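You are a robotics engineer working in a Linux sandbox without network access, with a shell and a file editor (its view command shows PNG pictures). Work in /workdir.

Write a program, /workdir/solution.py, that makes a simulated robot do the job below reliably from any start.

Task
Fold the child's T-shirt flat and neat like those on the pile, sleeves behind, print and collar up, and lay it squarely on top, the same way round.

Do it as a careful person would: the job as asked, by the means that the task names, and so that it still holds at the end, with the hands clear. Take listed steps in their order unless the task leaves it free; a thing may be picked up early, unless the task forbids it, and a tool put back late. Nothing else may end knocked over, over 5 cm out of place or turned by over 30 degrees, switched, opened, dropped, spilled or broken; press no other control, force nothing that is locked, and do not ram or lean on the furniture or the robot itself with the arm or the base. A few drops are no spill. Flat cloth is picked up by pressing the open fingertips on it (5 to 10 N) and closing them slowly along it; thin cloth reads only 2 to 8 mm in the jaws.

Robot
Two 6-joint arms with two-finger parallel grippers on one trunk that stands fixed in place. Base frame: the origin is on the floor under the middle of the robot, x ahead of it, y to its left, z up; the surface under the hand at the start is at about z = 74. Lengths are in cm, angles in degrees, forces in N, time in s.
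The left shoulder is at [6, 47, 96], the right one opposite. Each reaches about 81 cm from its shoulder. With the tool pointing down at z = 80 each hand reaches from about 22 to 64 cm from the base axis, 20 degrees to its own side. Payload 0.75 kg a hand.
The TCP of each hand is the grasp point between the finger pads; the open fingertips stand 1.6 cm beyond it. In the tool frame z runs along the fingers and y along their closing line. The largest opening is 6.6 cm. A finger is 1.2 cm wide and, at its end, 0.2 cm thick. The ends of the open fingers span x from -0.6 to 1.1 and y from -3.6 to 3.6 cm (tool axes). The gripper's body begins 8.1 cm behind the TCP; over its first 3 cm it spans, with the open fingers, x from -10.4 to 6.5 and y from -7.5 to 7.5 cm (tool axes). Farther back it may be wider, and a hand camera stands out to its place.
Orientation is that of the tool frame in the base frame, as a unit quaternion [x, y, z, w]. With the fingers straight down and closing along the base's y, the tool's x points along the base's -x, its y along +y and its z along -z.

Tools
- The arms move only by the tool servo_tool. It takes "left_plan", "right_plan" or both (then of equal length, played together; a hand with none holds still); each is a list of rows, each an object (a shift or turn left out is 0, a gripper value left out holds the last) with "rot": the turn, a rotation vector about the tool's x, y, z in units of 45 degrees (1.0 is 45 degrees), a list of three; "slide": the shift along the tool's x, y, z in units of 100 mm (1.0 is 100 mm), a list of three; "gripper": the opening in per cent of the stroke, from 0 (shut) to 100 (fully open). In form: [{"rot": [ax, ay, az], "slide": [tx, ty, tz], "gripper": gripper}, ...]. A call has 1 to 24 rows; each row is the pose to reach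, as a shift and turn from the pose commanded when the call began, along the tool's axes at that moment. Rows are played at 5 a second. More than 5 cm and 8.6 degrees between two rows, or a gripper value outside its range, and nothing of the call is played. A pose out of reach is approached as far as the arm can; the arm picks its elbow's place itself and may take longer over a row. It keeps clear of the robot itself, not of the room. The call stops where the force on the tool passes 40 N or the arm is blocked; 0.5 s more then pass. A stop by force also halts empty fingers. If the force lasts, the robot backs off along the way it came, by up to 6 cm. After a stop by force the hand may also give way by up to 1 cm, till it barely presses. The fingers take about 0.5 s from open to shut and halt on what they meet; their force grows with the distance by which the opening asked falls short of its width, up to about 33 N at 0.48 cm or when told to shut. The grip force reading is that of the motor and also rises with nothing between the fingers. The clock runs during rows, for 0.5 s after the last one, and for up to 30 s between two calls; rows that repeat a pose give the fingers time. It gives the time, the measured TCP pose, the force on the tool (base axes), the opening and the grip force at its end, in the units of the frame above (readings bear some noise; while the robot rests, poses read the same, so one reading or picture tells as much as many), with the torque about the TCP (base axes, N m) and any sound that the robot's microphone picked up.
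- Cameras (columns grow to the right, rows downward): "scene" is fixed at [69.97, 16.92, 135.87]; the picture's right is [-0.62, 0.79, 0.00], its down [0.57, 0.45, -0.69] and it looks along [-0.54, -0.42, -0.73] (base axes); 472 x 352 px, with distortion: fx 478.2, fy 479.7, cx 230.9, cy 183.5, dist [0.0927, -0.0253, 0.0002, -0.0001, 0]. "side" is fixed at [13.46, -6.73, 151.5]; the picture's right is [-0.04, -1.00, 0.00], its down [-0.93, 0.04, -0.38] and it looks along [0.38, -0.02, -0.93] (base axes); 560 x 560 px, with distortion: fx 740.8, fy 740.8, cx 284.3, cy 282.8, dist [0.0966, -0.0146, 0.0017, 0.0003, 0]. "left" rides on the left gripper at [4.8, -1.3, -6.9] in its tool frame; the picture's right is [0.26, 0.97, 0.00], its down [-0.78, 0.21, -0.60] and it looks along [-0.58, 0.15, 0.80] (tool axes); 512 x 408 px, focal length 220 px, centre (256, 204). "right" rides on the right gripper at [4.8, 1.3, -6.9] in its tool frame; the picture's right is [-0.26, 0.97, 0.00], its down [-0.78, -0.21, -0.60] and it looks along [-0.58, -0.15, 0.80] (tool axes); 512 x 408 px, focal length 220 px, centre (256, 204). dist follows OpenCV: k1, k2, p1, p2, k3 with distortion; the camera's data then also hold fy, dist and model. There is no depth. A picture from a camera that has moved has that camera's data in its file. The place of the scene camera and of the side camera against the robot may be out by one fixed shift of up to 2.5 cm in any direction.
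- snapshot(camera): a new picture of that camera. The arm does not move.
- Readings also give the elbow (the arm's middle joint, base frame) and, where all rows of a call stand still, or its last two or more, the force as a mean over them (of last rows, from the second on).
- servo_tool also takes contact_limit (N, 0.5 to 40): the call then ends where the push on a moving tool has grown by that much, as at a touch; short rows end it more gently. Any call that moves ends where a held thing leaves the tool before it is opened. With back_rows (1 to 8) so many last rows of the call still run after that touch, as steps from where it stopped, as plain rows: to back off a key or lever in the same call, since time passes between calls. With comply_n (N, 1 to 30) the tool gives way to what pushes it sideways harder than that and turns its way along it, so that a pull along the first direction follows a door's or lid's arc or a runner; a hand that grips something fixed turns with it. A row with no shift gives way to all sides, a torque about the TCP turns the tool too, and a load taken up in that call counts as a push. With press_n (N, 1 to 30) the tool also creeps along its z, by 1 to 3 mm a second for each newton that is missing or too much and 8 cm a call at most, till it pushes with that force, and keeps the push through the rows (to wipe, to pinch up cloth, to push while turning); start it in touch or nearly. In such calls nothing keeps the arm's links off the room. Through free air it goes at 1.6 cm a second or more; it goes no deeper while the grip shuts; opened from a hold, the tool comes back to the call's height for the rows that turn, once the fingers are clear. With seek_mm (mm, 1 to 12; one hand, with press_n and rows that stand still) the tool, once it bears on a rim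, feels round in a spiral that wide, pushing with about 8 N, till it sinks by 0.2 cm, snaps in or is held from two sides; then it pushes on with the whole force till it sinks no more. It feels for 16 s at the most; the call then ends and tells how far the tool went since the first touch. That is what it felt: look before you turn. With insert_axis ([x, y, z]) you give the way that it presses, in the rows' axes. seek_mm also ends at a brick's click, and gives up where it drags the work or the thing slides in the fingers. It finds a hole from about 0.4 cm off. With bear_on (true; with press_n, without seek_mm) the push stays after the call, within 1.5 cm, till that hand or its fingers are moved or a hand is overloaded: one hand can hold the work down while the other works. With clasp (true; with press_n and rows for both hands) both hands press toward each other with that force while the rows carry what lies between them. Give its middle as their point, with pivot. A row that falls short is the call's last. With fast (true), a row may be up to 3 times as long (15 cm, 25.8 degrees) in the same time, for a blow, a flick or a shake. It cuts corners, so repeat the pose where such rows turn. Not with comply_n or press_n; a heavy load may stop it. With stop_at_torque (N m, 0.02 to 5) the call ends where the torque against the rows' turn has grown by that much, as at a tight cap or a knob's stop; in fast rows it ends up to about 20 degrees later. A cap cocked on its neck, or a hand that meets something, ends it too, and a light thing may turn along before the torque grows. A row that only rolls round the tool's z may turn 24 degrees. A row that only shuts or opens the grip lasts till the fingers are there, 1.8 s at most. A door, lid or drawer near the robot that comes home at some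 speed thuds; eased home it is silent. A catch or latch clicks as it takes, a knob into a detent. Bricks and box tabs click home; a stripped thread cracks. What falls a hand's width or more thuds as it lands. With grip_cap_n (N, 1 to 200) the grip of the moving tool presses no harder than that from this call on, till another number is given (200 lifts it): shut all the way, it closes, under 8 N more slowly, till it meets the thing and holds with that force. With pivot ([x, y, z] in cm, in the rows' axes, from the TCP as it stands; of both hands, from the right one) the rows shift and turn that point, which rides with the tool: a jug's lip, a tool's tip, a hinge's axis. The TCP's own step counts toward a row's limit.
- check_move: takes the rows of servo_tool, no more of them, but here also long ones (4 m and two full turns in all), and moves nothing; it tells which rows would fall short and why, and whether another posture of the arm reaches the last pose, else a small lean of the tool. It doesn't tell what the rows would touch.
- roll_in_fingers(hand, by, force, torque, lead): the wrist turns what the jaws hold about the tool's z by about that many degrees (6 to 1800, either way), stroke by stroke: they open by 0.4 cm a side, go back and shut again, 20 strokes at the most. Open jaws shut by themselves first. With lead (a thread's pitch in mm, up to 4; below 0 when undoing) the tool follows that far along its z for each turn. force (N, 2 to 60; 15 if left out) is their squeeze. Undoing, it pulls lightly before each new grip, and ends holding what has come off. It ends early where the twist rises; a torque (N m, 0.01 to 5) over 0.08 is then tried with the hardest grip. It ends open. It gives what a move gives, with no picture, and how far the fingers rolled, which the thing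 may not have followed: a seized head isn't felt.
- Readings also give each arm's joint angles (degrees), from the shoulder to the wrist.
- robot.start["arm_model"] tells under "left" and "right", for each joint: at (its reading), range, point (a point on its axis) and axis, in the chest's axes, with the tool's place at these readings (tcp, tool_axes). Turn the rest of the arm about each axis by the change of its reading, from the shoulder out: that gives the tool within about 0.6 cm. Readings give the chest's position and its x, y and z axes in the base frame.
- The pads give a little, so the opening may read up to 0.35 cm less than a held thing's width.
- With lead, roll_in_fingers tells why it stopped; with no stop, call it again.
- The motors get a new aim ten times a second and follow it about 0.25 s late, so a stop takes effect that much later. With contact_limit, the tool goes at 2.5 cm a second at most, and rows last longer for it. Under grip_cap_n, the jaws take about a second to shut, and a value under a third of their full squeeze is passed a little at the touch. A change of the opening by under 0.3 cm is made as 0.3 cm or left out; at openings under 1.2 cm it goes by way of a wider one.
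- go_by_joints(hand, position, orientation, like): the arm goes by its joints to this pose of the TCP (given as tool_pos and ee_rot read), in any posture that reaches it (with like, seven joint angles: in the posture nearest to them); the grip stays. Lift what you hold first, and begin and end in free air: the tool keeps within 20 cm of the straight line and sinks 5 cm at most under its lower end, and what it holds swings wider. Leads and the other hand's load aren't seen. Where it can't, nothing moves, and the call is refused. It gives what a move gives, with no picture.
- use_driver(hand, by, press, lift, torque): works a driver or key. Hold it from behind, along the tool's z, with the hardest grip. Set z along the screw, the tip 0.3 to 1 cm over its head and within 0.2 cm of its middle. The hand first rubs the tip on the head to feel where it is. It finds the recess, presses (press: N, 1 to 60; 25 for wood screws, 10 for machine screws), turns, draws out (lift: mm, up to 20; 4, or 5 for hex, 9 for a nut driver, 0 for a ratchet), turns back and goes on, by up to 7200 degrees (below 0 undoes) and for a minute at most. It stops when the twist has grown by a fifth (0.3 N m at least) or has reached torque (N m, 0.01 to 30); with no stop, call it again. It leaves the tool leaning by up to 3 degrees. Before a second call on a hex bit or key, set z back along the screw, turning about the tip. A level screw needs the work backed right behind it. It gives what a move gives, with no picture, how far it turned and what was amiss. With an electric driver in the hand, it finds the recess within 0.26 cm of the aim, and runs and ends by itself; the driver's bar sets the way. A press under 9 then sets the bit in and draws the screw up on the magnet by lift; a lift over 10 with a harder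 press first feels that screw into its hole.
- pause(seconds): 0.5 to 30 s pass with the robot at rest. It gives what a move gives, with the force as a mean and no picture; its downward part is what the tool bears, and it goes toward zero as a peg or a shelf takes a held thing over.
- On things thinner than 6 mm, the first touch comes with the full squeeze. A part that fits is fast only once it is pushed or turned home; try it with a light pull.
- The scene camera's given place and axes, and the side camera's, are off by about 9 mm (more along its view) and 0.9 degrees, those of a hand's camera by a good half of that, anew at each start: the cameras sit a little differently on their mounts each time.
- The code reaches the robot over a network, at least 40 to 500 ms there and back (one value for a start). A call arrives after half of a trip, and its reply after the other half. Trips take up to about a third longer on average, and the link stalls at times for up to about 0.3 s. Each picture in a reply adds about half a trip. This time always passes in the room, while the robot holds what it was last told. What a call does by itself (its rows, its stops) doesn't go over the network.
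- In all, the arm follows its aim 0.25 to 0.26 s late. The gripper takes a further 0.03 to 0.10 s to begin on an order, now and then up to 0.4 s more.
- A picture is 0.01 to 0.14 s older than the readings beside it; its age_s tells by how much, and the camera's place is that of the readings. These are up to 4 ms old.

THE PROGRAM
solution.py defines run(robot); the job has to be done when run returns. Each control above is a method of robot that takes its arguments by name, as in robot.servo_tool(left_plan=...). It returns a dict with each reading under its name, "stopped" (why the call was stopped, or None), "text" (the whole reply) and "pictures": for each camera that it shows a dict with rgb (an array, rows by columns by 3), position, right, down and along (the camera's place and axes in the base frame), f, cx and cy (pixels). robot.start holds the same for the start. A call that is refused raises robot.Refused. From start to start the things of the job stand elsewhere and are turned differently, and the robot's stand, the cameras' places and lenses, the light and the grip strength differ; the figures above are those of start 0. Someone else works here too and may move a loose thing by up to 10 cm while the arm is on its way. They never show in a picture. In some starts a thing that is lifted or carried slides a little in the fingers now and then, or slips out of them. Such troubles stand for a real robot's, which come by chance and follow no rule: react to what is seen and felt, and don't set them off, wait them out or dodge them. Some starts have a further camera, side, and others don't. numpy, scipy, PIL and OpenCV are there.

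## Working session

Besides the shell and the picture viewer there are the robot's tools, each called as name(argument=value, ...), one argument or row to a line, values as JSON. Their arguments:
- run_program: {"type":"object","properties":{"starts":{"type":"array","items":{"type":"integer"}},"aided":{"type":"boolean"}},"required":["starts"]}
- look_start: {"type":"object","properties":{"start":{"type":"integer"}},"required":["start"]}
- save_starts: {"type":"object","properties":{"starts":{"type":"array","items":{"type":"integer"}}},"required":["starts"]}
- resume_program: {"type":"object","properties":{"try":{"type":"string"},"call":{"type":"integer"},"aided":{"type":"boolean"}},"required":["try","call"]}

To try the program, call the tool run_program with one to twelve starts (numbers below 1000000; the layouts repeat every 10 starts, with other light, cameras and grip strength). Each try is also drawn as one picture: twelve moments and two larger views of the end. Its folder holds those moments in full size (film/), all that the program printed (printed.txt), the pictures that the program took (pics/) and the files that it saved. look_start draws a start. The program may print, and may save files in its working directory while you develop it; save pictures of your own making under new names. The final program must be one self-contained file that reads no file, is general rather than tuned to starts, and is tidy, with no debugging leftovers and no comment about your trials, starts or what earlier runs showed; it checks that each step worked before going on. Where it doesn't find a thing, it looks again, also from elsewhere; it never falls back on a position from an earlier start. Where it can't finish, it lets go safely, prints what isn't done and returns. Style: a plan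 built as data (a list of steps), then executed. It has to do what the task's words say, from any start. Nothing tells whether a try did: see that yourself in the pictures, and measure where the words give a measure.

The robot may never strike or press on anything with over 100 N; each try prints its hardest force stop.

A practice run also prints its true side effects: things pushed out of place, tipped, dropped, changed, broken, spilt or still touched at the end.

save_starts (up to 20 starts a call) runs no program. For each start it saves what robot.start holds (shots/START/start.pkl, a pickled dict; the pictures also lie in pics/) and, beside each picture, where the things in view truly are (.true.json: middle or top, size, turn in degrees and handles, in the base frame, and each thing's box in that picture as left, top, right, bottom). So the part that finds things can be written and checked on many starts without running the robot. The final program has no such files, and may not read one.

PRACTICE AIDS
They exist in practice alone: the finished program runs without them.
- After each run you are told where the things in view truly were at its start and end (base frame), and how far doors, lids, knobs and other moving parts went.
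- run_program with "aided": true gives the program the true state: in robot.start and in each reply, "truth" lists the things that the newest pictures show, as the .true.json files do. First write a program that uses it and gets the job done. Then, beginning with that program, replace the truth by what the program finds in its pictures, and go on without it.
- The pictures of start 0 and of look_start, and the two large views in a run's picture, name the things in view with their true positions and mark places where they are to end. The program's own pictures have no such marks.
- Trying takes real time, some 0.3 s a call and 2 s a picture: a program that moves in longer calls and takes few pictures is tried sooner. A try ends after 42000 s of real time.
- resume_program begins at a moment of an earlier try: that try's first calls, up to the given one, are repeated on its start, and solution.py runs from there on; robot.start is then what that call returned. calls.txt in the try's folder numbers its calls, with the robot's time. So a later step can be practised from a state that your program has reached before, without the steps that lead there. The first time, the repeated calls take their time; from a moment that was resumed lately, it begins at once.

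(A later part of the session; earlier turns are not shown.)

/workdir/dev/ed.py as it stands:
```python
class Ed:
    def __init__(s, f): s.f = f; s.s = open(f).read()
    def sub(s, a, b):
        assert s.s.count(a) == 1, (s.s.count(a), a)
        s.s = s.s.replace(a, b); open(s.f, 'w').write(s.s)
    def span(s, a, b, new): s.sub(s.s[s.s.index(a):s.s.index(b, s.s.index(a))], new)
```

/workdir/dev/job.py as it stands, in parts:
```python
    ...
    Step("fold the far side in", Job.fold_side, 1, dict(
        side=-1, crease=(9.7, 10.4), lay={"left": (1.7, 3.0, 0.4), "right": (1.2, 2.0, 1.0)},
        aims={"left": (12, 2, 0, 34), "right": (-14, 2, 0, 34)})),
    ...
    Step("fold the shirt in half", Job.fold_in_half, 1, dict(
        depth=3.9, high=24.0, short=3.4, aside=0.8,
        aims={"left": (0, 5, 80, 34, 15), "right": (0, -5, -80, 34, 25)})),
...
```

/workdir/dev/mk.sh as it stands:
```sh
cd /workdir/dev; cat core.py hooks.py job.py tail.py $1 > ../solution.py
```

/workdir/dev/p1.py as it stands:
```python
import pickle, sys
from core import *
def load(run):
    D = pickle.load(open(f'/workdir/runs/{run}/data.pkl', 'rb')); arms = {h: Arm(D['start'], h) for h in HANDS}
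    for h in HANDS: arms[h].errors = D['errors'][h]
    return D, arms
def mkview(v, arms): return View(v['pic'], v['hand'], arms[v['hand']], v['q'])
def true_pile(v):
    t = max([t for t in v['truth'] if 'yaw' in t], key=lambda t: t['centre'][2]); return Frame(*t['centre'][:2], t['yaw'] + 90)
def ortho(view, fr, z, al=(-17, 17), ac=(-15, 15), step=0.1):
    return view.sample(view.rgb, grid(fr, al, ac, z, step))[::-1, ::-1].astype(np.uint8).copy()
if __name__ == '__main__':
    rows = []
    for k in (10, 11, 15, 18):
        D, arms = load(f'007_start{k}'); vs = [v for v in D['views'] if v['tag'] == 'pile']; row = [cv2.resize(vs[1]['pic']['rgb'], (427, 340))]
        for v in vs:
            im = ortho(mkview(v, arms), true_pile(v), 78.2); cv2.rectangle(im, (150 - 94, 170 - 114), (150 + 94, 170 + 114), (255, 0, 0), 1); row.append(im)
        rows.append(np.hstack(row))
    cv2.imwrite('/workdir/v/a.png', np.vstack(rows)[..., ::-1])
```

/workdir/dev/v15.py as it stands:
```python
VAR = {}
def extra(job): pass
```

run_program(
  starts=[600,601,602,603,604,605,606,607,608,609,615,618],
)

```text
start 600: the program ran to its end; ended at 220 s after 125 calls; force stops 0; side effects: none; picture: runs/029_start600/film.png
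truly, at the start (base frame, cm): teal class t-shirt middle [42.6, -0.9, 74.2], its own corners (two of the hem, then the upper outer ends) [[20.0, -18.2, 74.2], [19.0, 15.1, 74.2], [53.3, 24.7, 74.3], [54.8, -25.8, 74.3]], the middle of its top edge [62.9, -0.3, 74.2], 100% lying open; folded class t-shirt middle [41.8, -45.9, 77.1], turned -74.0 degrees; folded class t-shirt middle [42.8, -44.7, 75.0], turned -77.0 degrees
truly, at the end (base frame, cm): teal class t-shirt middle [41.0, -45.8, 79.3], its own corners (two of the hem, then the upper outer ends) [[48.2, -40.1, 79.1], [48.8, -49.2, 79.0], [44.1, -41.3, 80.4], [46.6, -38.5, 79.1]], the middle of its top edge [52.5, -44.2, 78.3], 31% lying open; folded class t-shirt middle [41.8, -46.0, 77.1], turned -74.0 degrees; folded class t-shirt middle [42.8, -44.7, 75.0], turned -77.0 degrees
The shirt lies folded on the pile.

start 601: the program ran to its end; ended at 265 s after 133 calls; force stops 0; side effects: none; picture: runs/029_start601/film.png
truly, at the start (base frame, cm): teal class t-shirt middle [42.3, 14.7, 74.2], its own corners (two of the hem, then the upper outer ends) [[19.4, -2.3, 74.2], [18.9, 31.0, 74.2], [53.3, 40.1, 74.2], [54.2, -10.3, 74.3]], the middle of its top edge [62.6, 15.0, 74.2], 100% lying open; folded class t-shirt middle [45.2, -32.6, 77.1], turned -118.0 degrees
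truly, at the end (base frame, cm): teal class t-shirt middle [44.7, -32.1, 79.3], its own corners (two of the hem, then the upper outer ends) [[53.0, -34.4, 79.3], [50.2, -38.7, 79.1], [50.0, -29.1, 79.6], [46.0, -39.4, 79.3]], the middle of its top edge [54.9, -37.0, 78.3], 28% lying open; folded class t-shirt middle [45.1, -32.6, 77.1], turned -118.0 degrees; folded class t-shirt middle [46.1, -32.3, 75.0], turned -121.0 degrees
The shirt lies folded on the pile.

start 602: the program ran to its end; ended at 232 s after 133 calls; force stops 0; side effects: none; picture: runs/029_start602/film.png
truly, at the start (base frame, cm): teal class t-shirt middle [48.4, 10.5, 74.2], its own corners (two of the hem, then the upper outer ends) [[26.3, -7.4, 74.2], [24.3, 25.8, 74.2], [58.4, 36.4, 74.3], [61.3, -14.0, 74.3]], the middle of its top edge [68.7, 11.7, 74.2], 100% lying open; folded class t-shirt middle [43.3, -32.3, 77.1], turned -106.0 degrees; folded class t-shirt middle [44.3, -32.2, 75.0], turned -109.0 degrees
truly, at the end (base frame, cm): teal class t-shirt middle [42.2, -32.3, 79.3], its own corners (two of the hem, then the upper outer ends) [[52.2, -32.5, 79.2], [48.9, -39.0, 78.9], [46.6, -29.1, 79.6], [45.2, -36.9, 79.1]], the middle of its top edge [52.8, -35.2, 78.3], 29% lying open; folded class t-shirt middle [43.2, -32.3, 77.1], turned -106.0 degrees; folded class t-shirt middle [44.3, -32.2, 75.0], turned -109.0 degrees
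The shirt lies folded on the pile.

start 603: the program ran to its end; ended at 260 s after 142 calls; force stops 0; side effects: none; picture: runs/029_start603/film.png
truly, at the start (base frame, cm): teal class t-shirt middle [45.1, 9.2, 74.2], its own corners (two of the hem, then the upper outer ends) [[24.0, -10.0, 74.2], [20.2, 23.1, 74.2], [53.7, 35.5, 74.3], [59.3, -14.6, 74.3]], the middle of its top edge [65.3, 11.4, 74.2], 100% lying open; folded class t-shirt middle [41.5, -40.5, 77.1], turned -104.0 degrees; folded class t-shirt middle [42.5, -40.6, 75.0], turned -107.0 degrees
truly, at the end (base frame, cm): teal class t-shirt middle [41.2, -40.7, 79.3], its own corners (two of the hem, then the upper outer ends) [[50.0, -40.9, 80.0], [47.5, -47.8, 78.5], [45.9, -39.0, 79.6], [43.3, -45.5, 78.7]], the middle of its top edge [51.8, -43.2, 78.2], 29% lying open; folded class t-shirt middle [40.8, -40.9, 77.1], turned -104.0 degrees; folded class t-shirt middle [41.9, -40.9, 75.0], turned -107.0 degrees
The shirt lies folded on the pile.

start 604: the program ran to its end; ended at 228 s after 125 calls; force stops 0; side effects: none; picture: runs/029_start604/film.png
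truly, at the start (base frame, cm): teal class t-shirt middle [47.2, 14.1, 74.2], its own corners (two of the hem, then the upper outer ends) [[27.6, -6.6, 74.2], [21.3, 26.1, 74.2], [53.7, 41.1, 74.3], [63.2, -8.5, 74.3]], the middle of its top edge [67.1, 18.0, 74.2], 100% lying open; folded class t-shirt middle [48.2, -34.6, 77.1], turned -62.0 degrees; folded class t-shirt middle [48.8, -34.2, 75.0], turned -65.0 degrees
truly, at the end (base frame, cm): teal class t-shirt middle [46.8, -34.9, 79.4], its own corners (two of the hem, then the upper outer ends) [[53.9, -27.2, 79.2], [56.9, -34.2, 78.7], [47.9, -29.7, 80.2], [50.4, -34.5, 78.7]], the middle of its top edge [56.0, -29.2, 78.8], 28% lying open; folded class t-shirt middle [48.8, -34.2, 75.0], turned -65.0 degrees
The shirt lies folded on the pile.

start 605: the program ran to its end; ended at 215 s after 133 calls; force stops 0; side effects: none; picture: runs/029_start605/film.png
truly, at the start (base frame, cm): teal class t-shirt middle [43.8, -12.1, 74.2], its own corners (two of the hem, then the upper outer ends) [[22.1, -30.6, 74.2], [19.4, 2.5, 74.2], [53.2, 13.9, 74.3], [57.3, -36.4, 74.3]], the middle of its top edge [64.0, -10.5, 74.2], 100% lying open; folded class t-shirt middle [51.1, -56.3, 77.1], turned -106.0 degrees; folded class t-shirt middle [52.1, -56.2, 75.0], turned -108.0 degrees
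truly, at the end (base frame, cm): teal class t-shirt middle [50.0, -56.4, 79.3], its own corners (two of the hem, then the upper outer ends) [[59.3, -56.3, 79.2], [56.7, -63.1, 78.8], [54.9, -52.7, 79.5], [54.5, -61.1, 78.8]], the middle of its top edge [60.5, -59.0, 78.3], 28% lying open; folded class t-shirt middle [51.1, -56.3, 77.1], turned -106.0 degrees; folded class t-shirt middle [52.1, -56.2, 75.0], turned -108.0 degrees
The shirt lies folded on the pile.

start 606: the program ran to its end; ended at 216 s after 125 calls; force stops 0; side effects: none; picture: runs/029_start606/film.png
truly, at the start (base frame, cm): teal class t-shirt middle [46.0, -8.2, 74.2], its own corners (two of the hem, then the upper outer ends) [[23.5, -25.7, 74.2], [22.3, 7.6, 74.2], [56.6, 17.5, 74.3], [58.4, -33.0, 74.3]], the middle of its top edge [66.3, -7.4, 74.2], 100% lying open; folded class t-shirt middle [38.8, -52.4, 77.1], turned -70.0 degrees; folded class t-shirt middle [39.6, -51.4, 75.0], turned -73.0 degrees
truly, at the end (base frame, cm): teal class t-shirt middle [37.5, -52.6, 79.3], its own corners (two of the hem, then the upper outer ends) [[44.9, -46.4, 79.3], [47.8, -54.7, 79.0], [39.3, -47.9, 79.9], [42.6, -53.5, 79.1]], the middle of its top edge [47.8, -48.6, 78.3], 29% lying open; folded class t-shirt middle [38.7, -52.4, 77.1], turned -70.0 degrees; folded class t-shirt middle [39.6, -51.4, 75.0], turned -73.0 degrees
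The shirt lies folded on the pile.

start 607: the program ran to its end; ended at 208 s after 134 calls; force stops 0; side effects: none; picture: runs/029_start607/film.png
truly, at the start (base frame, cm): teal class t-shirt middle [42.8, -4.3, 74.2], its own corners (two of the hem, then the upper outer ends) [[20.8, -22.5, 74.2], [18.6, 10.7, 74.2], [52.6, 21.6, 74.3], [56.0, -28.8, 74.3]], the middle of its top edge [63.0, -3.0, 74.2], 100% lying open; folded class t-shirt middle [43.7, -50.3, 77.1], turned -65.0 degrees; folded class t-shirt middle [44.4, -49.7, 75.0], turned -68.0 degrees
truly, at the end (base frame, cm): teal class t-shirt middle [42.4, -51.3, 79.3], its own corners (two of the hem, then the upper outer ends) [[48.9, -44.6, 79.7], [52.1, -51.6, 78.9], [43.2, -46.8, 79.7], [47.8, -53.2, 79.1]], the middle of its top edge [53.0, -47.9, 78.3], 30% lying open; folded class t-shirt middle [43.6, -50.4, 77.1], turned -65.0 degrees; folded class t-shirt middle [44.4, -49.7, 75.0], turned -68.0 degrees
The shirt lies folded on the pile.

start 608: the program ran to its end; ended at 202 s after 125 calls; force stops 0; side effects: none; picture: runs/029_start608/film.png
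truly, at the start (base frame, cm): teal class t-shirt middle [48.7, 9.5, 74.2], its own corners (two of the hem, then the upper outer ends) [[22.2, -1.1, 74.2], [30.2, 31.2, 74.2], [65.9, 31.2, 74.3], [53.8, -17.8, 74.3]], the middle of its top edge [68.4, 4.6, 74.2], 100% lying open; folded class t-shirt middle [42.3, -28.4, 77.1], turned -91.0 degrees; folded class t-shirt middle [43.3, -28.3, 75.0], turned -94.0 degrees
truly, at the end (base frame, cm): teal class t-shirt middle [41.0, -28.9, 79.3], its own corners (two of the hem, then the upper outer ends) [[50.2, -26.3, 79.2], [49.3, -32.5, 79.0], [44.4, -24.0, 79.8], [44.9, -34.1, 79.0]], the middle of its top edge [52.1, -29.6, 78.3], 28% lying open; folded class t-shirt middle [42.3, -28.5, 77.1], turned -91.0 degrees; folded class t-shirt middle [43.3, -28.3, 75.0], turned -94.0 degrees
The shirt lies folded on the pile.

start 609: the program ran to its end; ended at 256 s after 133 calls; force stops 0; side effects: none; picture: runs/029_start609/film.png
truly, at the start (base frame, cm): teal class t-shirt middle [43.3, 3.6, 74.2], its own corners (two of the hem, then the upper outer ends) [[20.5, -13.4, 74.2], [19.9, 19.9, 74.2], [54.4, 29.0, 74.3], [55.2, -21.4, 74.3]], the middle of its top edge [63.6, 4.0, 74.2], 100% lying open; folded class t-shirt middle [39.6, -35.3, 77.1], turned -72.0 degrees; folded class t-shirt middle [40.5, -34.2, 75.0], turned -75.0 degrees
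truly, at the end (base frame, cm): teal class t-shirt middle [39.3, -36.0, 79.4], its own corners (two of the hem, then the upper outer ends) [[47.2, -30.4, 79.4], [47.7, -36.8, 79.2], [40.7, -30.1, 79.7], [44.8, -38.5, 79.1]], the middle of its top edge [49.6, -32.3, 78.3], 27% lying open; folded class t-shirt middle [39.6, -35.3, 77.1], turned -72.0 degrees; folded class t-shirt middle [40.5, -34.2, 75.0], turned -75.0 degrees
The shirt lies folded on the pile.

start 615: the program ran to its end; ended at 191 s after 125 calls; force stops 0; side effects: none; picture: runs/029_start615/film.png
truly, at the start (base frame, cm): teal class t-shirt middle [43.8, -12.1, 74.2], its own corners (two of the hem, then the upper outer ends) [[22.1, -30.6, 74.2], [19.4, 2.5, 74.2], [53.2, 13.9, 74.3], [57.3, -36.4, 74.3]], the middle of its top edge [64.0, -10.5, 74.2], 100% lying open; folded class t-shirt middle [51.1, -56.3, 77.1], turned -106.0 degrees; folded class t-shirt middle [52.1, -56.2, 75.0], turned -108.0 degrees
truly, at the end (base frame, cm): teal class t-shirt middle [49.7, -55.9, 79.3], its own corners (two of the hem, then the upper outer ends) [[59.1, -55.7, 79.2], [56.8, -62.2, 79.1], [54.1, -52.3, 79.5], [54.0, -60.0, 78.7]], the middle of its top edge [60.3, -58.8, 78.3], 28% lying open; folded class t-shirt middle [51.1, -56.3, 77.1], turned -106.0 degrees; folded class t-shirt middle [52.1, -56.2, 75.0], turned -108.0 degrees
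The shirt lies folded on the pile.

start 618: the program ran to its end; ended at 223 s after 133 calls; force stops 0; side effects: none; picture: runs/029_start618/film.png
truly, at the start (base frame, cm): teal class t-shirt middle [48.7, 9.4, 74.2], its own corners (two of the hem, then the upper outer ends) [[22.2, -1.1, 74.2], [30.2, 31.2, 74.2], [65.9, 31.2, 74.3], [53.8, -17.8, 74.3]], the middle of its top edge [68.4, 4.6, 74.2], 100% lying open; folded class t-shirt middle [42.3, -28.5, 77.1], turned -91.0 degrees; folded class t-shirt middle [43.3, -28.3, 75.0], turned -94.0 degrees
truly, at the end (base frame, cm): teal class t-shirt middle [41.8, -28.7, 79.3], its own corners (two of the hem, then the upper outer ends) [[50.9, -25.1, 79.3], [50.7, -34.1, 78.8], [44.1, -24.0, 79.6], [48.4, -29.6, 78.7]], the middle of its top edge [52.7, -28.7, 78.3], 28% lying open; folded class t-shirt middle [42.3, -28.5, 77.1], turned -91.0 degrees; folded class t-shirt middle [43.3, -28.3, 75.0], turned -94.0 degrees
The shirt lies folded on the pile.
```

save_starts(
  starts=[600,601,602,603,604,605,606,607,608,609,615,618],
)

```text
shots/600: start.pkl, pics/000_scene.true.json, pics/000_right.true.json, pics/000_left.true.json, pics/000_side.true.json
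shots/601: start.pkl, pics/000_scene.true.json, pics/000_right.true.json, pics/000_left.true.json, pics/000_side.true.json
shots/602: start.pkl, pics/000_scene.true.json, pics/000_right.true.json, pics/000_left.true.json, pics/000_side.true.json
shots/603: start.pkl, pics/000_scene.true.json, pics/000_right.true.json, pics/000_left.true.json, pics/000_side.true.json
shots/604: start.pkl, pics/000_scene.true.json, pics/000_right.true.json, pics/000_left.true.json, pics/000_side.true.json
shots/605: start.pkl, pics/000_scene.true.json, pics/000_right.true.json, pics/000_left.true.json, pics/000_side.true.json
shots/606: start.pkl, pics/000_scene.true.json, pics/000_right.true.json, pics/000_left.true.json, pics/000_side.true.json
shots/607: start.pkl, pics/000_scene.true.json, pics/000_right.true.json, pics/000_left.true.json, pics/000_side.true.json
shots/608: start.pkl, pics/000_scene.true.json, pics/000_right.true.json, pics/000_left.true.json, pics/000_side.true.json
shots/609: start.pkl, pics/000_scene.true.json, pics/000_right.true.json, pics/000_left.true.json, pics/000_side.true.json
shots/615: start.pkl, pics/000_scene.true.json, pics/000_right.true.json, pics/000_left.true.json, pics/000_side.true.json
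shots/618: start.pkl, pics/000_scene.true.json, pics/000_right.true.json, pics/000_left.true.json, pics/000_side.true.json
```

```bash
cd /workdir/dev; cmp ../solution.py clean_029.py && echo same; python3 cl.py /tmp/a.png $(ls ../runs | grep ^029_) 2>&1 | tail -14
```

```text
same
start600 cal 0.77 middle [ 1.1  0.0] turn -2.4 size [ 22.8  18.9] outline along [-10.7  11.8] across [-10.0  11.0]
start601 cal 0.95 middle [ 0.1  0.4] turn 1.1 size [ 22.5  18.1] outline along [-11.3  10.9] across [-8.9 10.0]
start602 cal 0.96 middle [-0.2 -0.3] turn -0.4 size [ 22.5  19.7] outline along [-11.7  10.5] across [-10.4  10.1]
start603 cal 0.96 middle [ 0.4 -0.3] turn -1.6 size [ 22.9  19.7] outline along [-11.4  11.3] across [-10.4  10.0]
start604 cal 0.99 middle [-0.3  0.3] turn 2.3 size [ 22.3  18.5] outline along [-12.0  10.4] across [-9.1 11.1]
start605 cal 0.98 middle [ 0.0  0.1] turn -0.7 size [ 22.6  18.6] outline along [-11.6  10.7] across [-10.0  10.1]
start606 cal 0.95 middle [-0.1  0.4] turn 1.5 size [ 22.4  19.0] outline along [-11.7  10.5] across [-9.5 10.7]
start607 cal 0.97 middle [-0.0 -0.5] turn -1.1 size [ 22.5  19.5] outline along [-11.5  10.4] across [-10.6   9.9]
start608 cal 0.95 middle [-0.0 -0.4] turn -0.3 size [ 22.7  18.3] outline along [-11.7  10.9] across [-9.9  9.2]
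start609 cal 0.95 middle [ 0.5 -0.2] turn 1.1 size [ 22.8  17.9] outline along [-11.0  10.8] across [-9.6  9.8]
start615 cal 0.99 middle [-0.1  0.3] turn 0.7 size [ 22.4  18.8] outline along [-11.6  10.6] across [-9.5 10.3]
start618 cal 1.0 middle [ 0.1 -0.5] turn 0.3 size [ 22.3  18.7] outline along [-11.2  10.7] across [-10.1   9.9]
```

View /tmp/a.png

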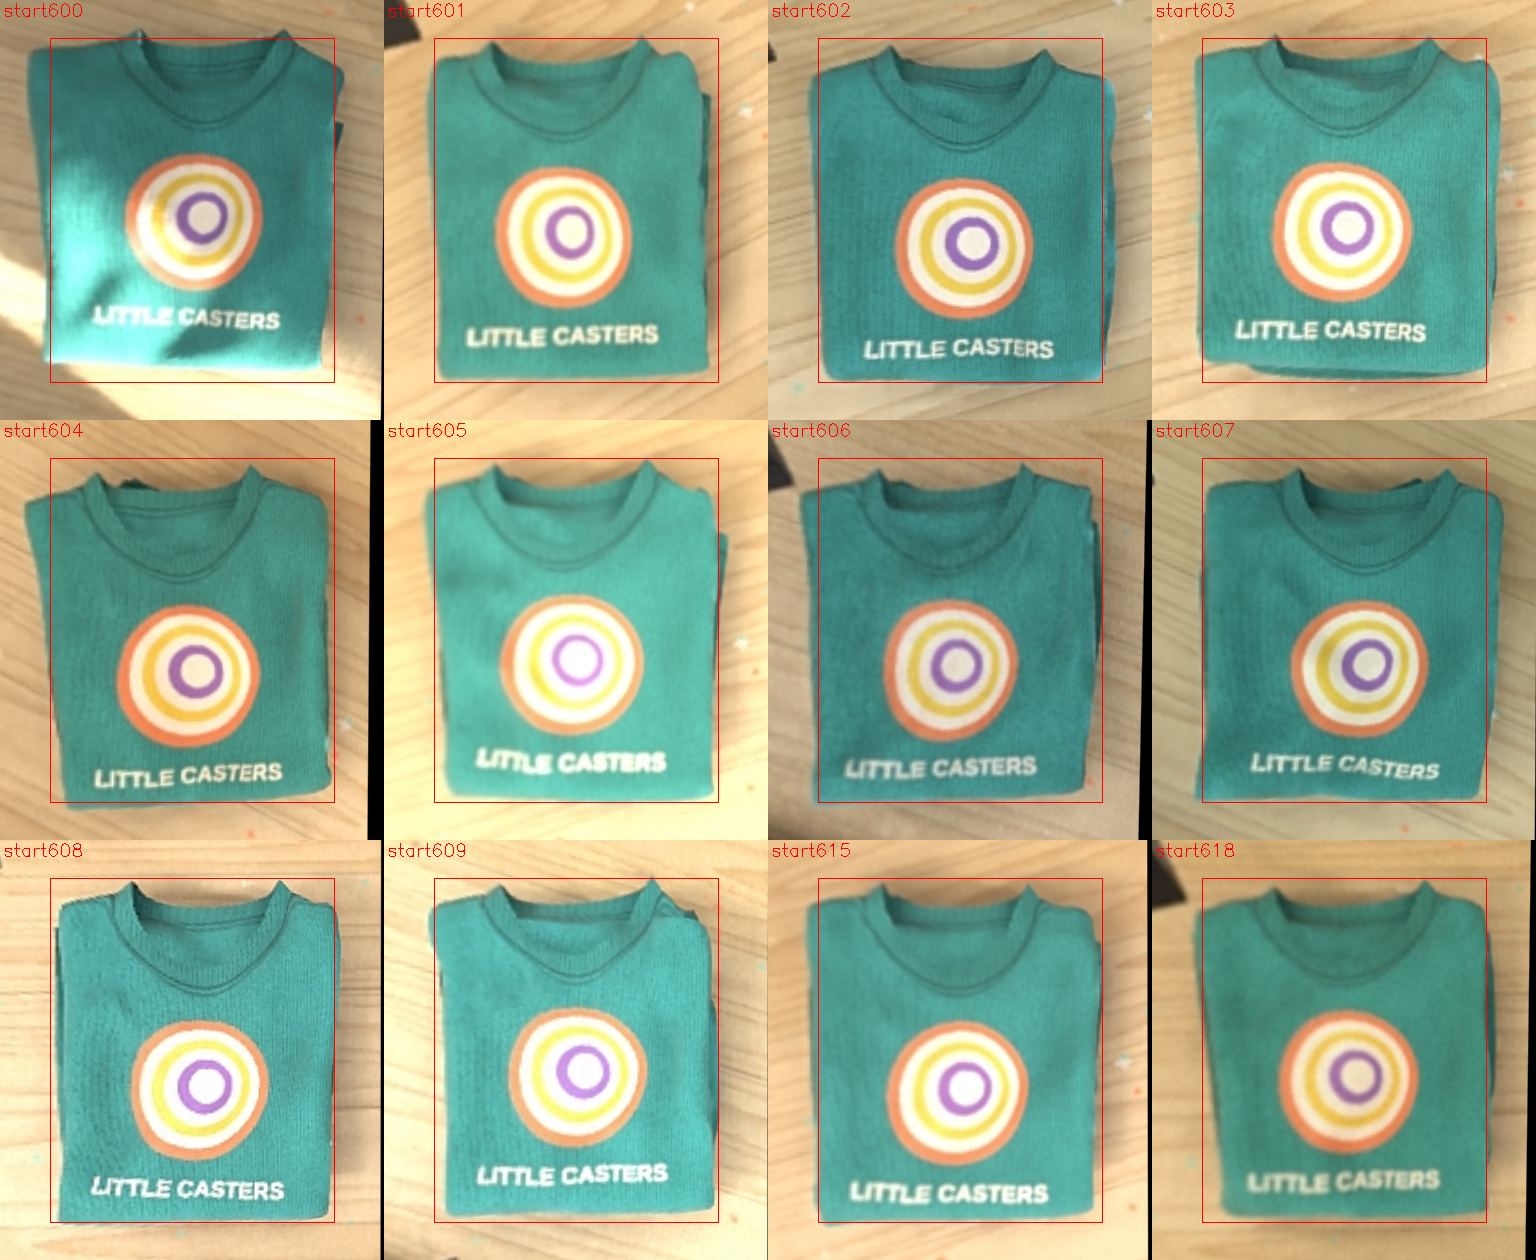

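```bash
cd /workdir/dev; python3 st.py /tmp/a.png 029_start600 029_start604 029_start606 029_start608 >/dev/null
```

```text
(no output)
```

View /tmp/a.png

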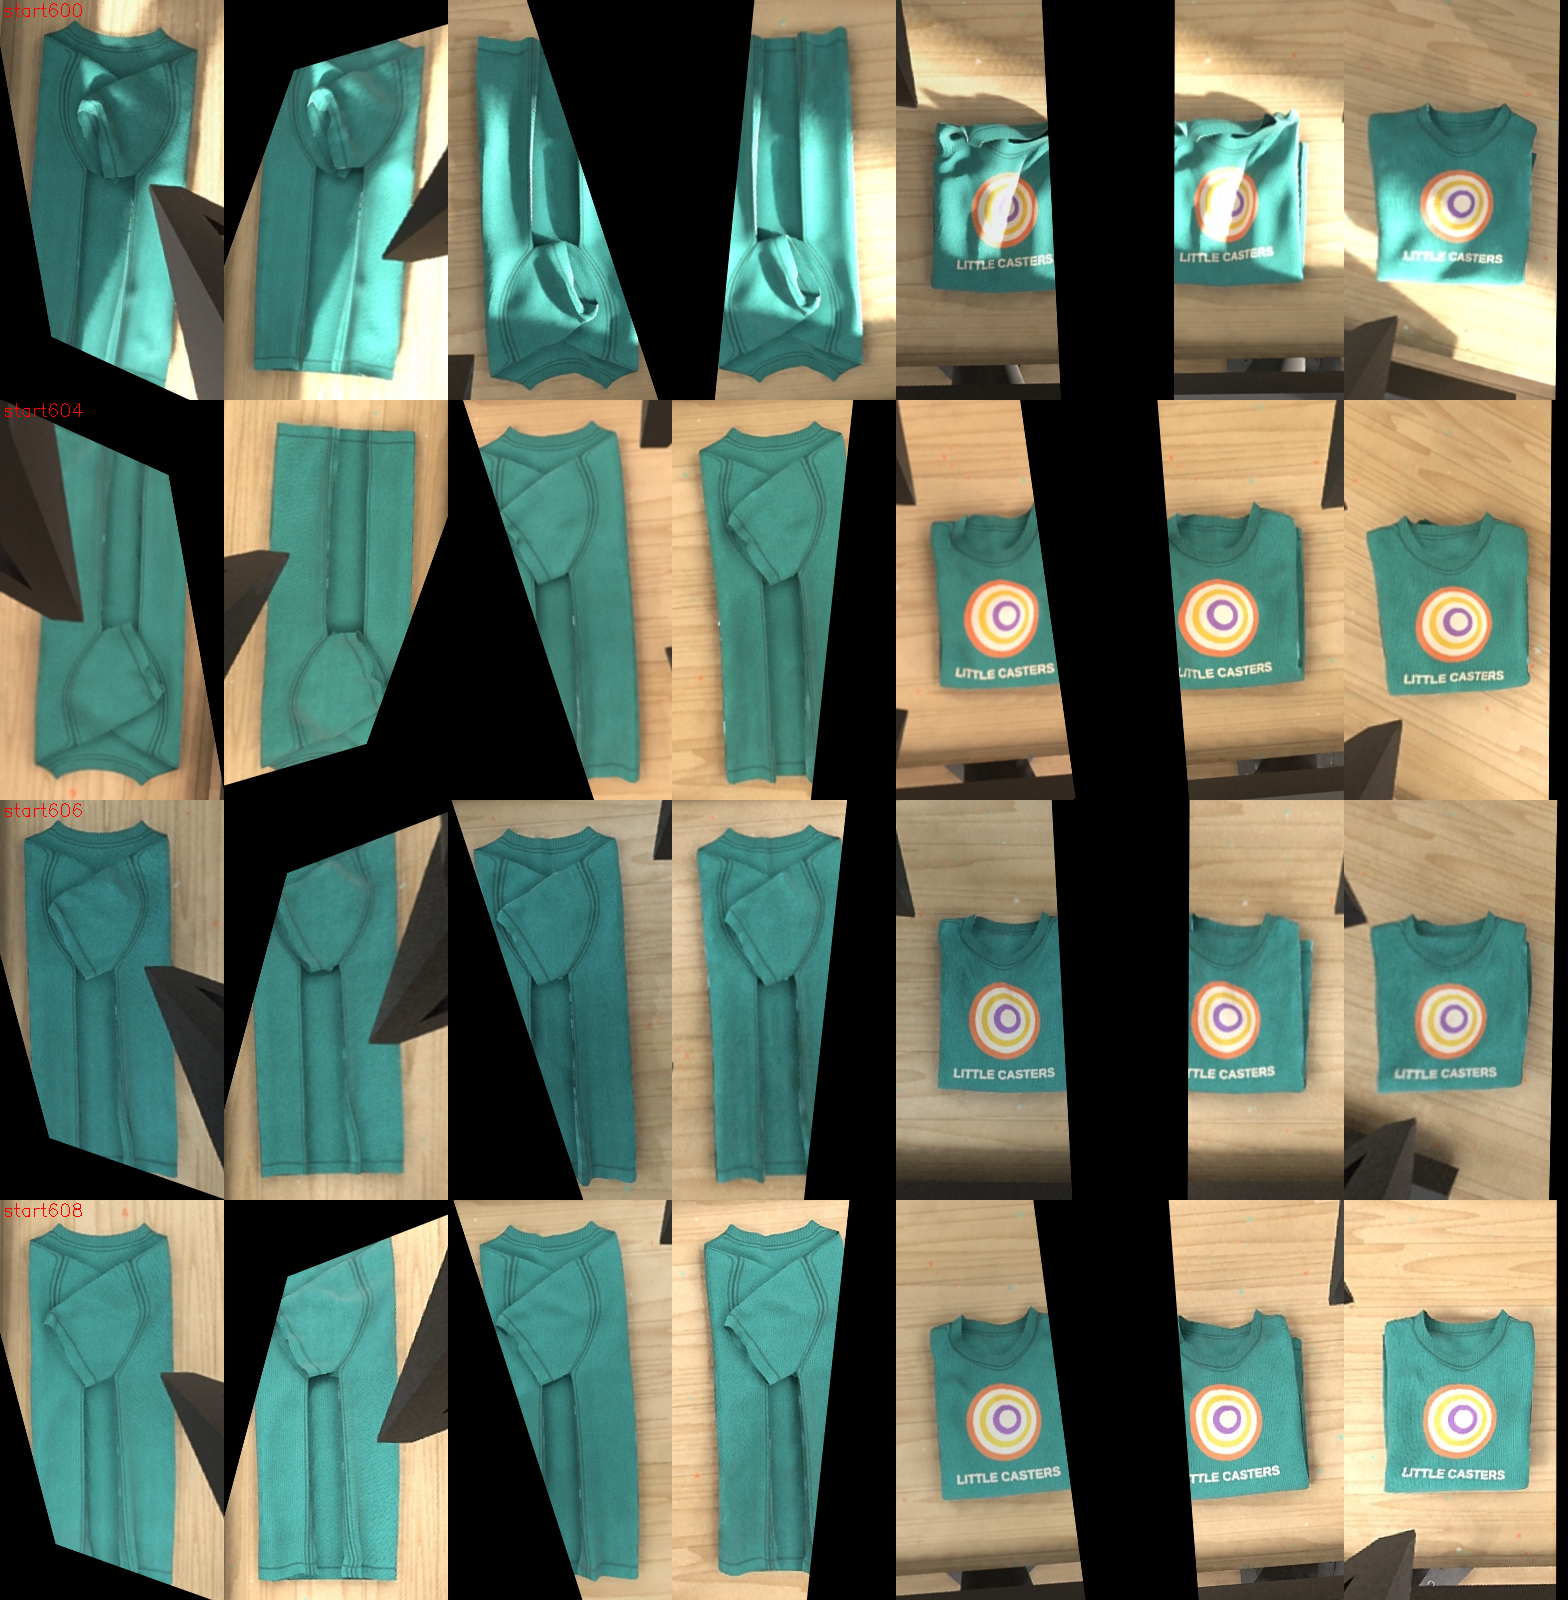

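```bash
cd /workdir/dev; cp job.py job_029.py; python3 - <<'E'
from ed import Ed
j = Ed('job.py')
j.sub("crease=(9.7, 10.4)", "crease=(9.7, 10.0)")
j.sub("aside=0.8", "aside=0.7")
E
sh mk.sh v15.py; for i in 0 1 2 3 4 5 6 7 8 9; do python3 fake.py $i 2>&1 | tail -1; done; cat core.py job.py > ../solution.py; cp ../solution.py clean_031.py; diff clean_029.py clean_031.py
```

```text
  time 179 ['The shirt lies folded on the pile.\n']
  time 180 ['The shirt lies folded on the pile.\n']
  time 178 ['The shirt lies folded on the pile.\n']
  time 178 ['The shirt lies folded on the pile.\n']
  time 178 ['The shirt lies folded on the pile.\n']
  time 181 ['The shirt lies folded on the pile.\n']
  time 181 ['The shirt lies folded on the pile.\n']
  time 180 ['The shirt lies folded on the pile.\n']
  time 178 ['The shirt lies folded on the pile.\n']
  time 179 ['The shirt lies folded on the pile.\n']
1025c1025
<         side=-1, crease=(9.7, 10.4), lay={"left": (1.7, 3.0, 0.4), "right": (1.2, 2.0, 1.0)},
---
>         side=-1, crease=(9.7, 10.0), lay={"left": (1.7, 3.0, 0.4), "right": (1.2, 2.0, 1.0)},
1031c1031
<         depth=3.9, high=24.0, short=3.4, aside=0.8,
---
>         depth=3.9, high=24.0, short=3.4, aside=0.7,
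```

run_program(
  starts=[700,701,702,703,704,705,706,707,708,709,710,714],
)

```text
start 700: the program ran to its end; ended at 194 s after 125 calls; force stops 0; side effects: none; picture: runs/031_start700/film.png
truly, at the start (base frame, cm): teal class t-shirt middle [42.6, -0.9, 74.2], its own corners (two of the hem, then the upper outer ends) [[20.0, -18.2, 74.2], [19.0, 15.1, 74.2], [53.3, 24.7, 74.3], [54.8, -25.7, 74.3]], the middle of its top edge [62.9, -0.3, 74.2], 100% lying open; folded class t-shirt middle [41.9, -45.9, 77.1], turned -74.0 degrees; folded class t-shirt middle [42.8, -44.7, 75.0], turned -77.0 degrees
truly, at the end (base frame, cm): teal class t-shirt middle [41.4, -45.8, 79.3], its own corners (two of the hem, then the upper outer ends) [[48.7, -39.6, 79.1], [49.9, -48.7, 79.0], [44.1, -40.6, 79.6], [48.2, -44.6, 78.7]], the middle of its top edge [52.3, -44.0, 78.3], 29% lying open; folded class t-shirt middle [41.8, -46.0, 77.1], turned -74.0 degrees; folded class t-shirt middle [42.8, -44.7, 75.0], turned -77.0 degrees
The shirt lies folded on the pile.

start 701: the program ran to its end; ended at 226 s after 141 calls; force stops 0; side effects: none; picture: runs/031_start701/film.png
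truly, at the start (base frame, cm): teal class t-shirt middle [42.3, 14.7, 74.2], its own corners (two of the hem, then the upper outer ends) [[19.4, -2.3, 74.2], [18.9, 31.0, 74.2], [53.3, 40.1, 74.2], [54.2, -10.3, 74.3]], the middle of its top edge [62.6, 15.1, 74.2], 100% lying open; folded class t-shirt middle [45.2, -32.6, 77.1], turned -118.0 degrees; folded class t-shirt middle [46.1, -32.3, 75.0], turned -121.0 degrees
truly, at the end (base frame, cm): teal class t-shirt middle [43.0, -32.4, 79.3], its own corners (two of the hem, then the upper outer ends) [[53.1, -33.9, 79.1], [49.3, -38.6, 79.8], [48.1, -29.8, 79.7], [47.8, -36.3, 78.9]], the middle of its top edge [52.4, -37.4, 78.3], 28% lying open; folded class t-shirt middle [45.2, -32.6, 77.1], turned -118.0 degrees; folded class t-shirt middle [46.1, -32.3, 75.0], turned -121.0 degrees
The shirt lies folded on the pile.

start 702: the program ran to its end; ended at 204 s after 133 calls; force stops 0; side effects: none; picture: runs/031_start702/film.png
truly, at the start (base frame, cm): teal class t-shirt middle [48.4, 10.6, 74.2], its own corners (two of the hem, then the upper outer ends) [[26.3, -7.4, 74.2], [24.3, 25.8, 74.2], [58.4, 36.4, 74.3], [61.3, -14.0, 74.3]], the middle of its top edge [68.7, 11.7, 74.2], 100% lying open; folded class t-shirt middle [43.3, -32.3, 77.1], turned -106.0 degrees; folded class t-shirt middle [44.3, -32.2, 75.0], turned -109.0 degrees
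truly, at the end (base frame, cm): teal class t-shirt middle [43.6, -31.3, 79.3], its own corners (two of the hem, then the upper outer ends) [[53.0, -31.9, 79.3], [50.5, -39.3, 79.0], [47.4, -28.3, 79.5], [48.6, -32.3, 78.6]], the middle of its top edge [54.7, -33.2, 78.2], 28% lying open; folded class t-shirt middle [43.3, -32.3, 77.1], turned -107.0 degrees; folded class t-shirt middle [44.3, -32.2, 75.0], turned -109.0 degrees
The shirt lies folded on the pile.

start 703: the program ran to its end; ended at 249 s after 148 calls; force stops 0; side effects: none; picture: runs/031_start703/film.png
truly, at the start (base frame, cm): teal class t-shirt middle [45.1, 9.2, 74.2], its own corners (two of the hem, then the upper outer ends) [[24.0, -10.0, 74.2], [20.2, 23.1, 74.2], [53.7, 35.5, 74.3], [59.3, -14.6, 74.3]], the middle of its top edge [65.3, 11.4, 74.2], 100% lying open; folded class t-shirt middle [41.5, -40.5, 77.1], turned -104.0 degrees; folded class t-shirt middle [42.5, -40.6, 75.0], turned -107.0 degrees
truly, at the end (base frame, cm): teal class t-shirt middle [40.9, -40.3, 79.3], its own corners (two of the hem, then the upper outer ends) [[50.9, -39.8, 79.1], [47.9, -46.4, 79.0], [45.5, -37.0, 79.6], [43.2, -45.8, 79.4]], the middle of its top edge [51.2, -44.7, 78.3], 29% lying open; folded class t-shirt middle [41.4, -40.6, 77.1], turned -104.0 degrees; folded class t-shirt middle [42.5, -40.6, 75.0], turned -107.0 degrees
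The shirt lies folded on the pile.

start 704: the program ran to its end; ended at 192 s after 125 calls; force stops 0; side effects: none; picture: runs/031_start704/film.png
truly, at the start (base frame, cm): teal class t-shirt middle [47.2, 14.1, 74.2], its own corners (two of the hem, then the upper outer ends) [[27.6, -6.6, 74.2], [21.3, 26.1, 74.2], [53.7, 41.1, 74.3], [63.2, -8.5, 74.3]], the middle of its top edge [67.1, 18.0, 74.2], 100% lying open; folded class t-shirt middle [48.2, -34.6, 77.1], turned -62.0 degrees; folded class t-shirt middle [48.8, -34.2, 75.0], turned -65.0 degrees
truly, at the end (base frame, cm): teal class t-shirt middle [46.8, -34.6, 79.3], its own corners (two of the hem, then the upper outer ends) [[53.7, -27.5, 79.2], [56.9, -34.9, 79.1], [47.5, -29.6, 79.5], [51.9, -35.0, 78.6]], the middle of its top edge [56.6, -29.1, 78.3], 28% lying open
The shirt lies folded on the pile.

start 705: the program ran to its end; ended at 218 s after 125 calls; force stops 0; side effects: none; picture: runs/031_start705/film.png
truly, at the start (base frame, cm): teal class t-shirt middle [43.8, -12.1, 74.2], its own corners (two of the hem, then the upper outer ends) [[22.1, -30.6, 74.2], [19.4, 2.5, 74.2], [53.2, 13.9, 74.3], [57.3, -36.4, 74.3]], the middle of its top edge [64.0, -10.5, 74.2], 100% lying open
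truly, at the end (base frame, cm): teal class t-shirt middle [50.2, -55.2, 79.3], its own corners (two of the hem, then the upper outer ends) [[59.6, -55.1, 79.2], [57.1, -61.9, 79.0], [54.4, -51.7, 79.8], [56.4, -54.5, 78.9]], the middle of its top edge [60.6, -58.7, 78.3], 28% lying open; folded class t-shirt middle [51.1, -56.3, 77.1], turned -106.0 degrees; folded class t-shirt middle [52.1, -56.2, 75.0], turned -108.0 degrees
The shirt lies folded on the pile.

start 706: the program ran to its end; ended at 207 s after 134 calls; force stops 0; side effects: none; picture: runs/031_start706/film.png
truly, at the start (base frame, cm): teal class t-shirt middle [46.0, -8.2, 74.2], its own corners (two of the hem, then the upper outer ends) [[23.5, -25.7, 74.2], [22.3, 7.6, 74.2], [56.6, 17.5, 74.3], [58.4, -33.0, 74.3]], the middle of its top edge [66.3, -7.4, 74.2], 100% lying open; folded class t-shirt middle [38.8, -52.4, 77.1], turned -70.0 degrees; folded class t-shirt middle [39.6, -51.4, 75.0], turned -73.0 degrees
truly, at the end (base frame, cm): teal class t-shirt middle [37.2, -53.0, 79.2], its own corners (two of the hem, then the upper outer ends) [[44.7, -46.5, 79.3], [46.5, -53.5, 79.1], [39.7, -47.4, 79.6], [42.6, -56.1, 79.1]], the middle of its top edge [47.5, -49.0, 78.3], 29% lying open; folded class t-shirt middle [38.7, -52.4, 77.1], turned -70.0 degrees; folded class t-shirt middle [39.6, -51.4, 75.0], turned -73.0 degrees
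The shirt lies folded on the pile.

start 707: the program ran to its end; ended at 201 s after 125 calls; force stops 0; side effects: none; picture: runs/031_start707/film.png
truly, at the start (base frame, cm): teal class t-shirt middle [42.8, -4.4, 74.2], its own corners (two of the hem, then the upper outer ends) [[20.8, -22.5, 74.2], [18.6, 10.7, 74.2], [52.6, 21.6, 74.3], [55.9, -28.8, 74.3]], the middle of its top edge [63.0, -3.0, 74.2], 100% lying open; folded class t-shirt middle [43.7, -50.4, 77.1], turned -65.0 degrees; folded class t-shirt middle [44.4, -49.8, 75.0], turned -68.0 degrees
truly, at the end (base frame, cm): teal class t-shirt middle [42.3, -50.9, 79.2], its own corners (two of the hem, then the upper outer ends) [[49.5, -44.4, 79.2], [51.5, -51.0, 79.1], [42.4, -47.3, 79.6], [48.1, -50.4, 78.7]], the middle of its top edge [52.8, -46.7, 78.3], 29% lying open; folded class t-shirt middle [44.4, -49.8, 75.0], turned -68.0 degrees
The shirt lies folded on the pile.

start 708: the program ran to its end; ended at 245 s after 120 calls; force stops 0; side effects: none; picture: runs/031_start708/film.png
truly, at the start (base frame, cm): teal class t-shirt middle [48.7, 9.4, 74.2], its own corners (two of the hem, then the upper outer ends) [[22.2, -1.1, 74.2], [30.2, 31.2, 74.2], [65.9, 31.2, 74.3], [53.8, -17.8, 74.3]], the middle of its top edge [68.4, 4.6, 74.2], 100% lying open; folded class t-shirt middle [42.3, -28.5, 77.1], turned -91.0 degrees; folded class t-shirt middle [43.3, -28.3, 75.0], turned -94.0 degrees
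truly, at the end (base frame, cm): teal class t-shirt middle [40.7, -28.8, 79.2], its own corners (two of the hem, then the upper outer ends) [[50.0, -25.0, 79.3], [49.5, -32.9, 79.1], [43.4, -24.9, 79.5], [46.1, -31.8, 78.8]], the middle of its top edge [51.5, -28.9, 78.3], 28% lying open; folded class t-shirt middle [42.2, -28.5, 77.1], turned -91.0 degrees; folded class t-shirt middle [43.3, -28.3, 75.0], turned -94.0 degrees
The shirt lies folded on the pile.

start 709: the program ran to its end; ended at 262 s after 125 calls; force stops 0; side effects: none; picture: runs/031_start709/film.png
truly, at the start (base frame, cm): teal class t-shirt middle [43.3, 3.6, 74.2], its own corners (two of the hem, then the upper outer ends) [[20.5, -13.4, 74.2], [19.9, 19.9, 74.2], [54.4, 29.0, 74.3], [55.2, -21.4, 74.3]], the middle of its top edge [63.6, 4.0, 74.2], 100% lying open; folded class t-shirt middle [39.6, -35.3, 77.1], turned -72.0 degrees; folded class t-shirt middle [40.5, -34.2, 75.0], turned -75.0 degrees
truly, at the end (base frame, cm): teal class t-shirt middle [38.5, -36.3, 79.3], its own corners (two of the hem, then the upper outer ends) [[46.1, -30.8, 79.3], [47.1, -37.4, 79.2], [40.3, -31.1, 79.8], [44.3, -34.0, 78.7]], the middle of its top edge [49.1, -32.8, 78.3], 28% lying open; folded class t-shirt middle [39.6, -35.4, 77.1], turned -72.0 degrees; folded class t-shirt middle [40.5, -34.2, 75.0], turned -75.0 degrees
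The shirt lies folded on the pile.

start 710: the program ran to its end; ended at 206 s after 125 calls; force stops 0; side effects: none; picture: runs/031_start710/film.png
truly, at the start (base frame, cm): teal class t-shirt middle [42.6, -0.9, 74.2], its own corners (two of the hem, then the upper outer ends) [[20.0, -18.2, 74.2], [19.0, 15.1, 74.2], [53.3, 24.7, 74.3], [54.8, -25.7, 74.3]], the middle of its top edge [62.9, -0.3, 74.2], 100% lying open; folded class t-shirt middle [41.9, -45.9, 77.1], turned -74.0 degrees; folded class t-shirt middle [42.8, -44.7, 75.0], turned -77.0 degrees
truly, at the end (base frame, cm): teal class t-shirt middle [41.0, -46.0, 79.4], its own corners (two of the hem, then the upper outer ends) [[47.7, -39.7, 79.1], [48.9, -47.7, 79.1], [43.8, -41.1, 79.4], [46.5, -45.0, 78.7]], the middle of its top edge [52.0, -44.2, 78.3], 29% lying open; folded class t-shirt middle [41.9, -45.9, 77.1], turned -74.0 degrees; folded class t-shirt middle [42.8, -44.7, 75.0], turned -77.0 degrees
The shirt lies folded on the pile.

start 714: the program ran to its end; ended at 193 s after 128 calls; force stops 0; side effects: none; picture: runs/031_start714/film.png
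truly, at the start (base frame, cm): teal class t-shirt middle [47.2, 14.1, 74.2], its own corners (two of the hem, then the upper outer ends) [[27.6, -6.6, 74.2], [21.3, 26.1, 74.2], [53.7, 41.1, 74.3], [63.2, -8.5, 74.3]], the middle of its top edge [67.1, 18.0, 74.2], 100% lying open; folded class t-shirt middle [48.2, -34.6, 77.1], turned -62.0 degrees; folded class t-shirt middle [48.8, -34.2, 75.0], turned -65.0 degrees
truly, at the end (base frame, cm): teal class t-shirt middle [47.0, -35.3, 79.3], its own corners (two of the hem, then the upper outer ends) [[53.4, -28.3, 79.3], [58.0, -35.7, 78.9], [46.9, -30.8, 79.8], [51.2, -31.6, 78.6]], the middle of its top edge [56.3, -29.6, 78.3], 29% lying open; folded class t-shirt middle [48.8, -34.2, 75.0], turned -65.0 degrees
The shirt lies folded on the pile.
```

save_starts(
  starts=[700,701,702,703,704,705,706,707,708,709,710,714],
)

```text
shots/700: start.pkl, pics/000_scene.true.json, pics/000_right.true.json, pics/000_left.true.json, pics/000_side.true.json
shots/701: start.pkl, pics/000_scene.true.json, pics/000_right.true.json, pics/000_left.true.json, pics/000_side.true.json
shots/702: start.pkl, pics/000_scene.true.json, pics/000_right.true.json, pics/000_left.true.json, pics/000_side.true.json
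shots/703: start.pkl, pics/000_scene.true.json, pics/000_right.true.json, pics/000_left.true.json, pics/000_side.true.json
shots/704: start.pkl, pics/000_scene.true.json, pics/000_right.true.json, pics/000_left.true.json, pics/000_side.true.json
shots/705: start.pkl, pics/000_scene.true.json, pics/000_right.true.json, pics/000_left.true.json, pics/000_side.true.json
shots/706: start.pkl, pics/000_scene.true.json, pics/000_right.true.json, pics/000_left.true.json, pics/000_side.true.json
shots/707: start.pkl, pics/000_scene.true.json, pics/000_right.true.json, pics/000_left.true.json, pics/000_side.true.json
shots/708: start.pkl, pics/000_scene.true.json, pics/000_right.true.json, pics/000_left.true.json, pics/000_side.true.json
shots/709: start.pkl, pics/000_scene.true.json, pics/000_right.true.json, pics/000_left.true.json, pics/000_side.true.json
shots/710: start.pkl, pics/000_scene.true.json, pics/000_right.true.json, pics/000_left.true.json, pics/000_side.true.json
shots/714: start.pkl, pics/000_scene.true.json, pics/000_right.true.json, pics/000_left.true.json, pics/000_side.true.json
```

```bash
cd /workdir/dev; cmp ../solution.py clean_031.py && echo same; python3 cl.py /tmp/a.png $(ls ../runs | grep ^031_) 2>&1 | tail -14; cat ../runs/031_*/printed.txt | sort | uniq -c
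```

```text
same
start700 cal 0.82 middle [ 1.1  0.1] turn -3.3 size [ 22.4  18.9] outline along [-10.4  11.6] across [-9.9 10.0]
start701 cal 0.95 middle [-1.3 -0.8] turn 0.7 size [ 22.6  18.4] outline along [-12.9   9.5] across [-10.1   9.7]
start702 cal 0.96 middle [ 0.9  0.5] turn -1.1 size [ 23.0  18.9] outline along [-10.9  11.7] across [-9.4 10.3]
start703 cal 0.96 middle [ 0.4 -0.1] turn -4.4 size [ 22.6  18.5] outline along [-11.4  11.0] across [-10.5   9.9]
start704 cal 0.99 middle [ 0.0  0.5] turn 0.5 size [ 22.5  18.8] outline along [-11.5  10.8] across [-9.2 10.6]
start705 cal 0.99 middle [ 0.1  0.8] turn -0.5 size [ 22.5  18.6] outline along [-11.4  10.6] across [-8.7 10.6]
start706 cal 0.95 middle [-0.7  0.1] turn 0.2 size [ 22.5  18.7] outline along [-12.4  10.0] across [-10.0  10.0]
start707 cal 0.96 middle [ 0.2 -0.4] turn -1.4 size [ 22.4  19.1] outline along [-11.4  10.8] across [-10.2   9.8]
start708 cal 0.99 middle [-0.5 -0.2] turn 1.7 size [ 22.4  18.5] outline along [-12.2  10.3] across [-9.7  9.6]
start709 cal 0.97 middle [-0.5 -0.5] turn 0.7 size [ 22.8  18.3] outline along [-12.2  10.4] across [-9.7  9.6]
start710 cal 0.97 middle [ 1.1  0.1] turn -0.6 size [ 22.3  18.9] outline along [-10.3  11.3] across [-9.9 10.0]
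start714 cal 0.99 middle [-0.3  0.1] turn 4.6 size [ 22.3  19.0] outline along [-12.3  10.4] across [-9.8 10.3]
     12 The shirt lies folded on the pile.
```

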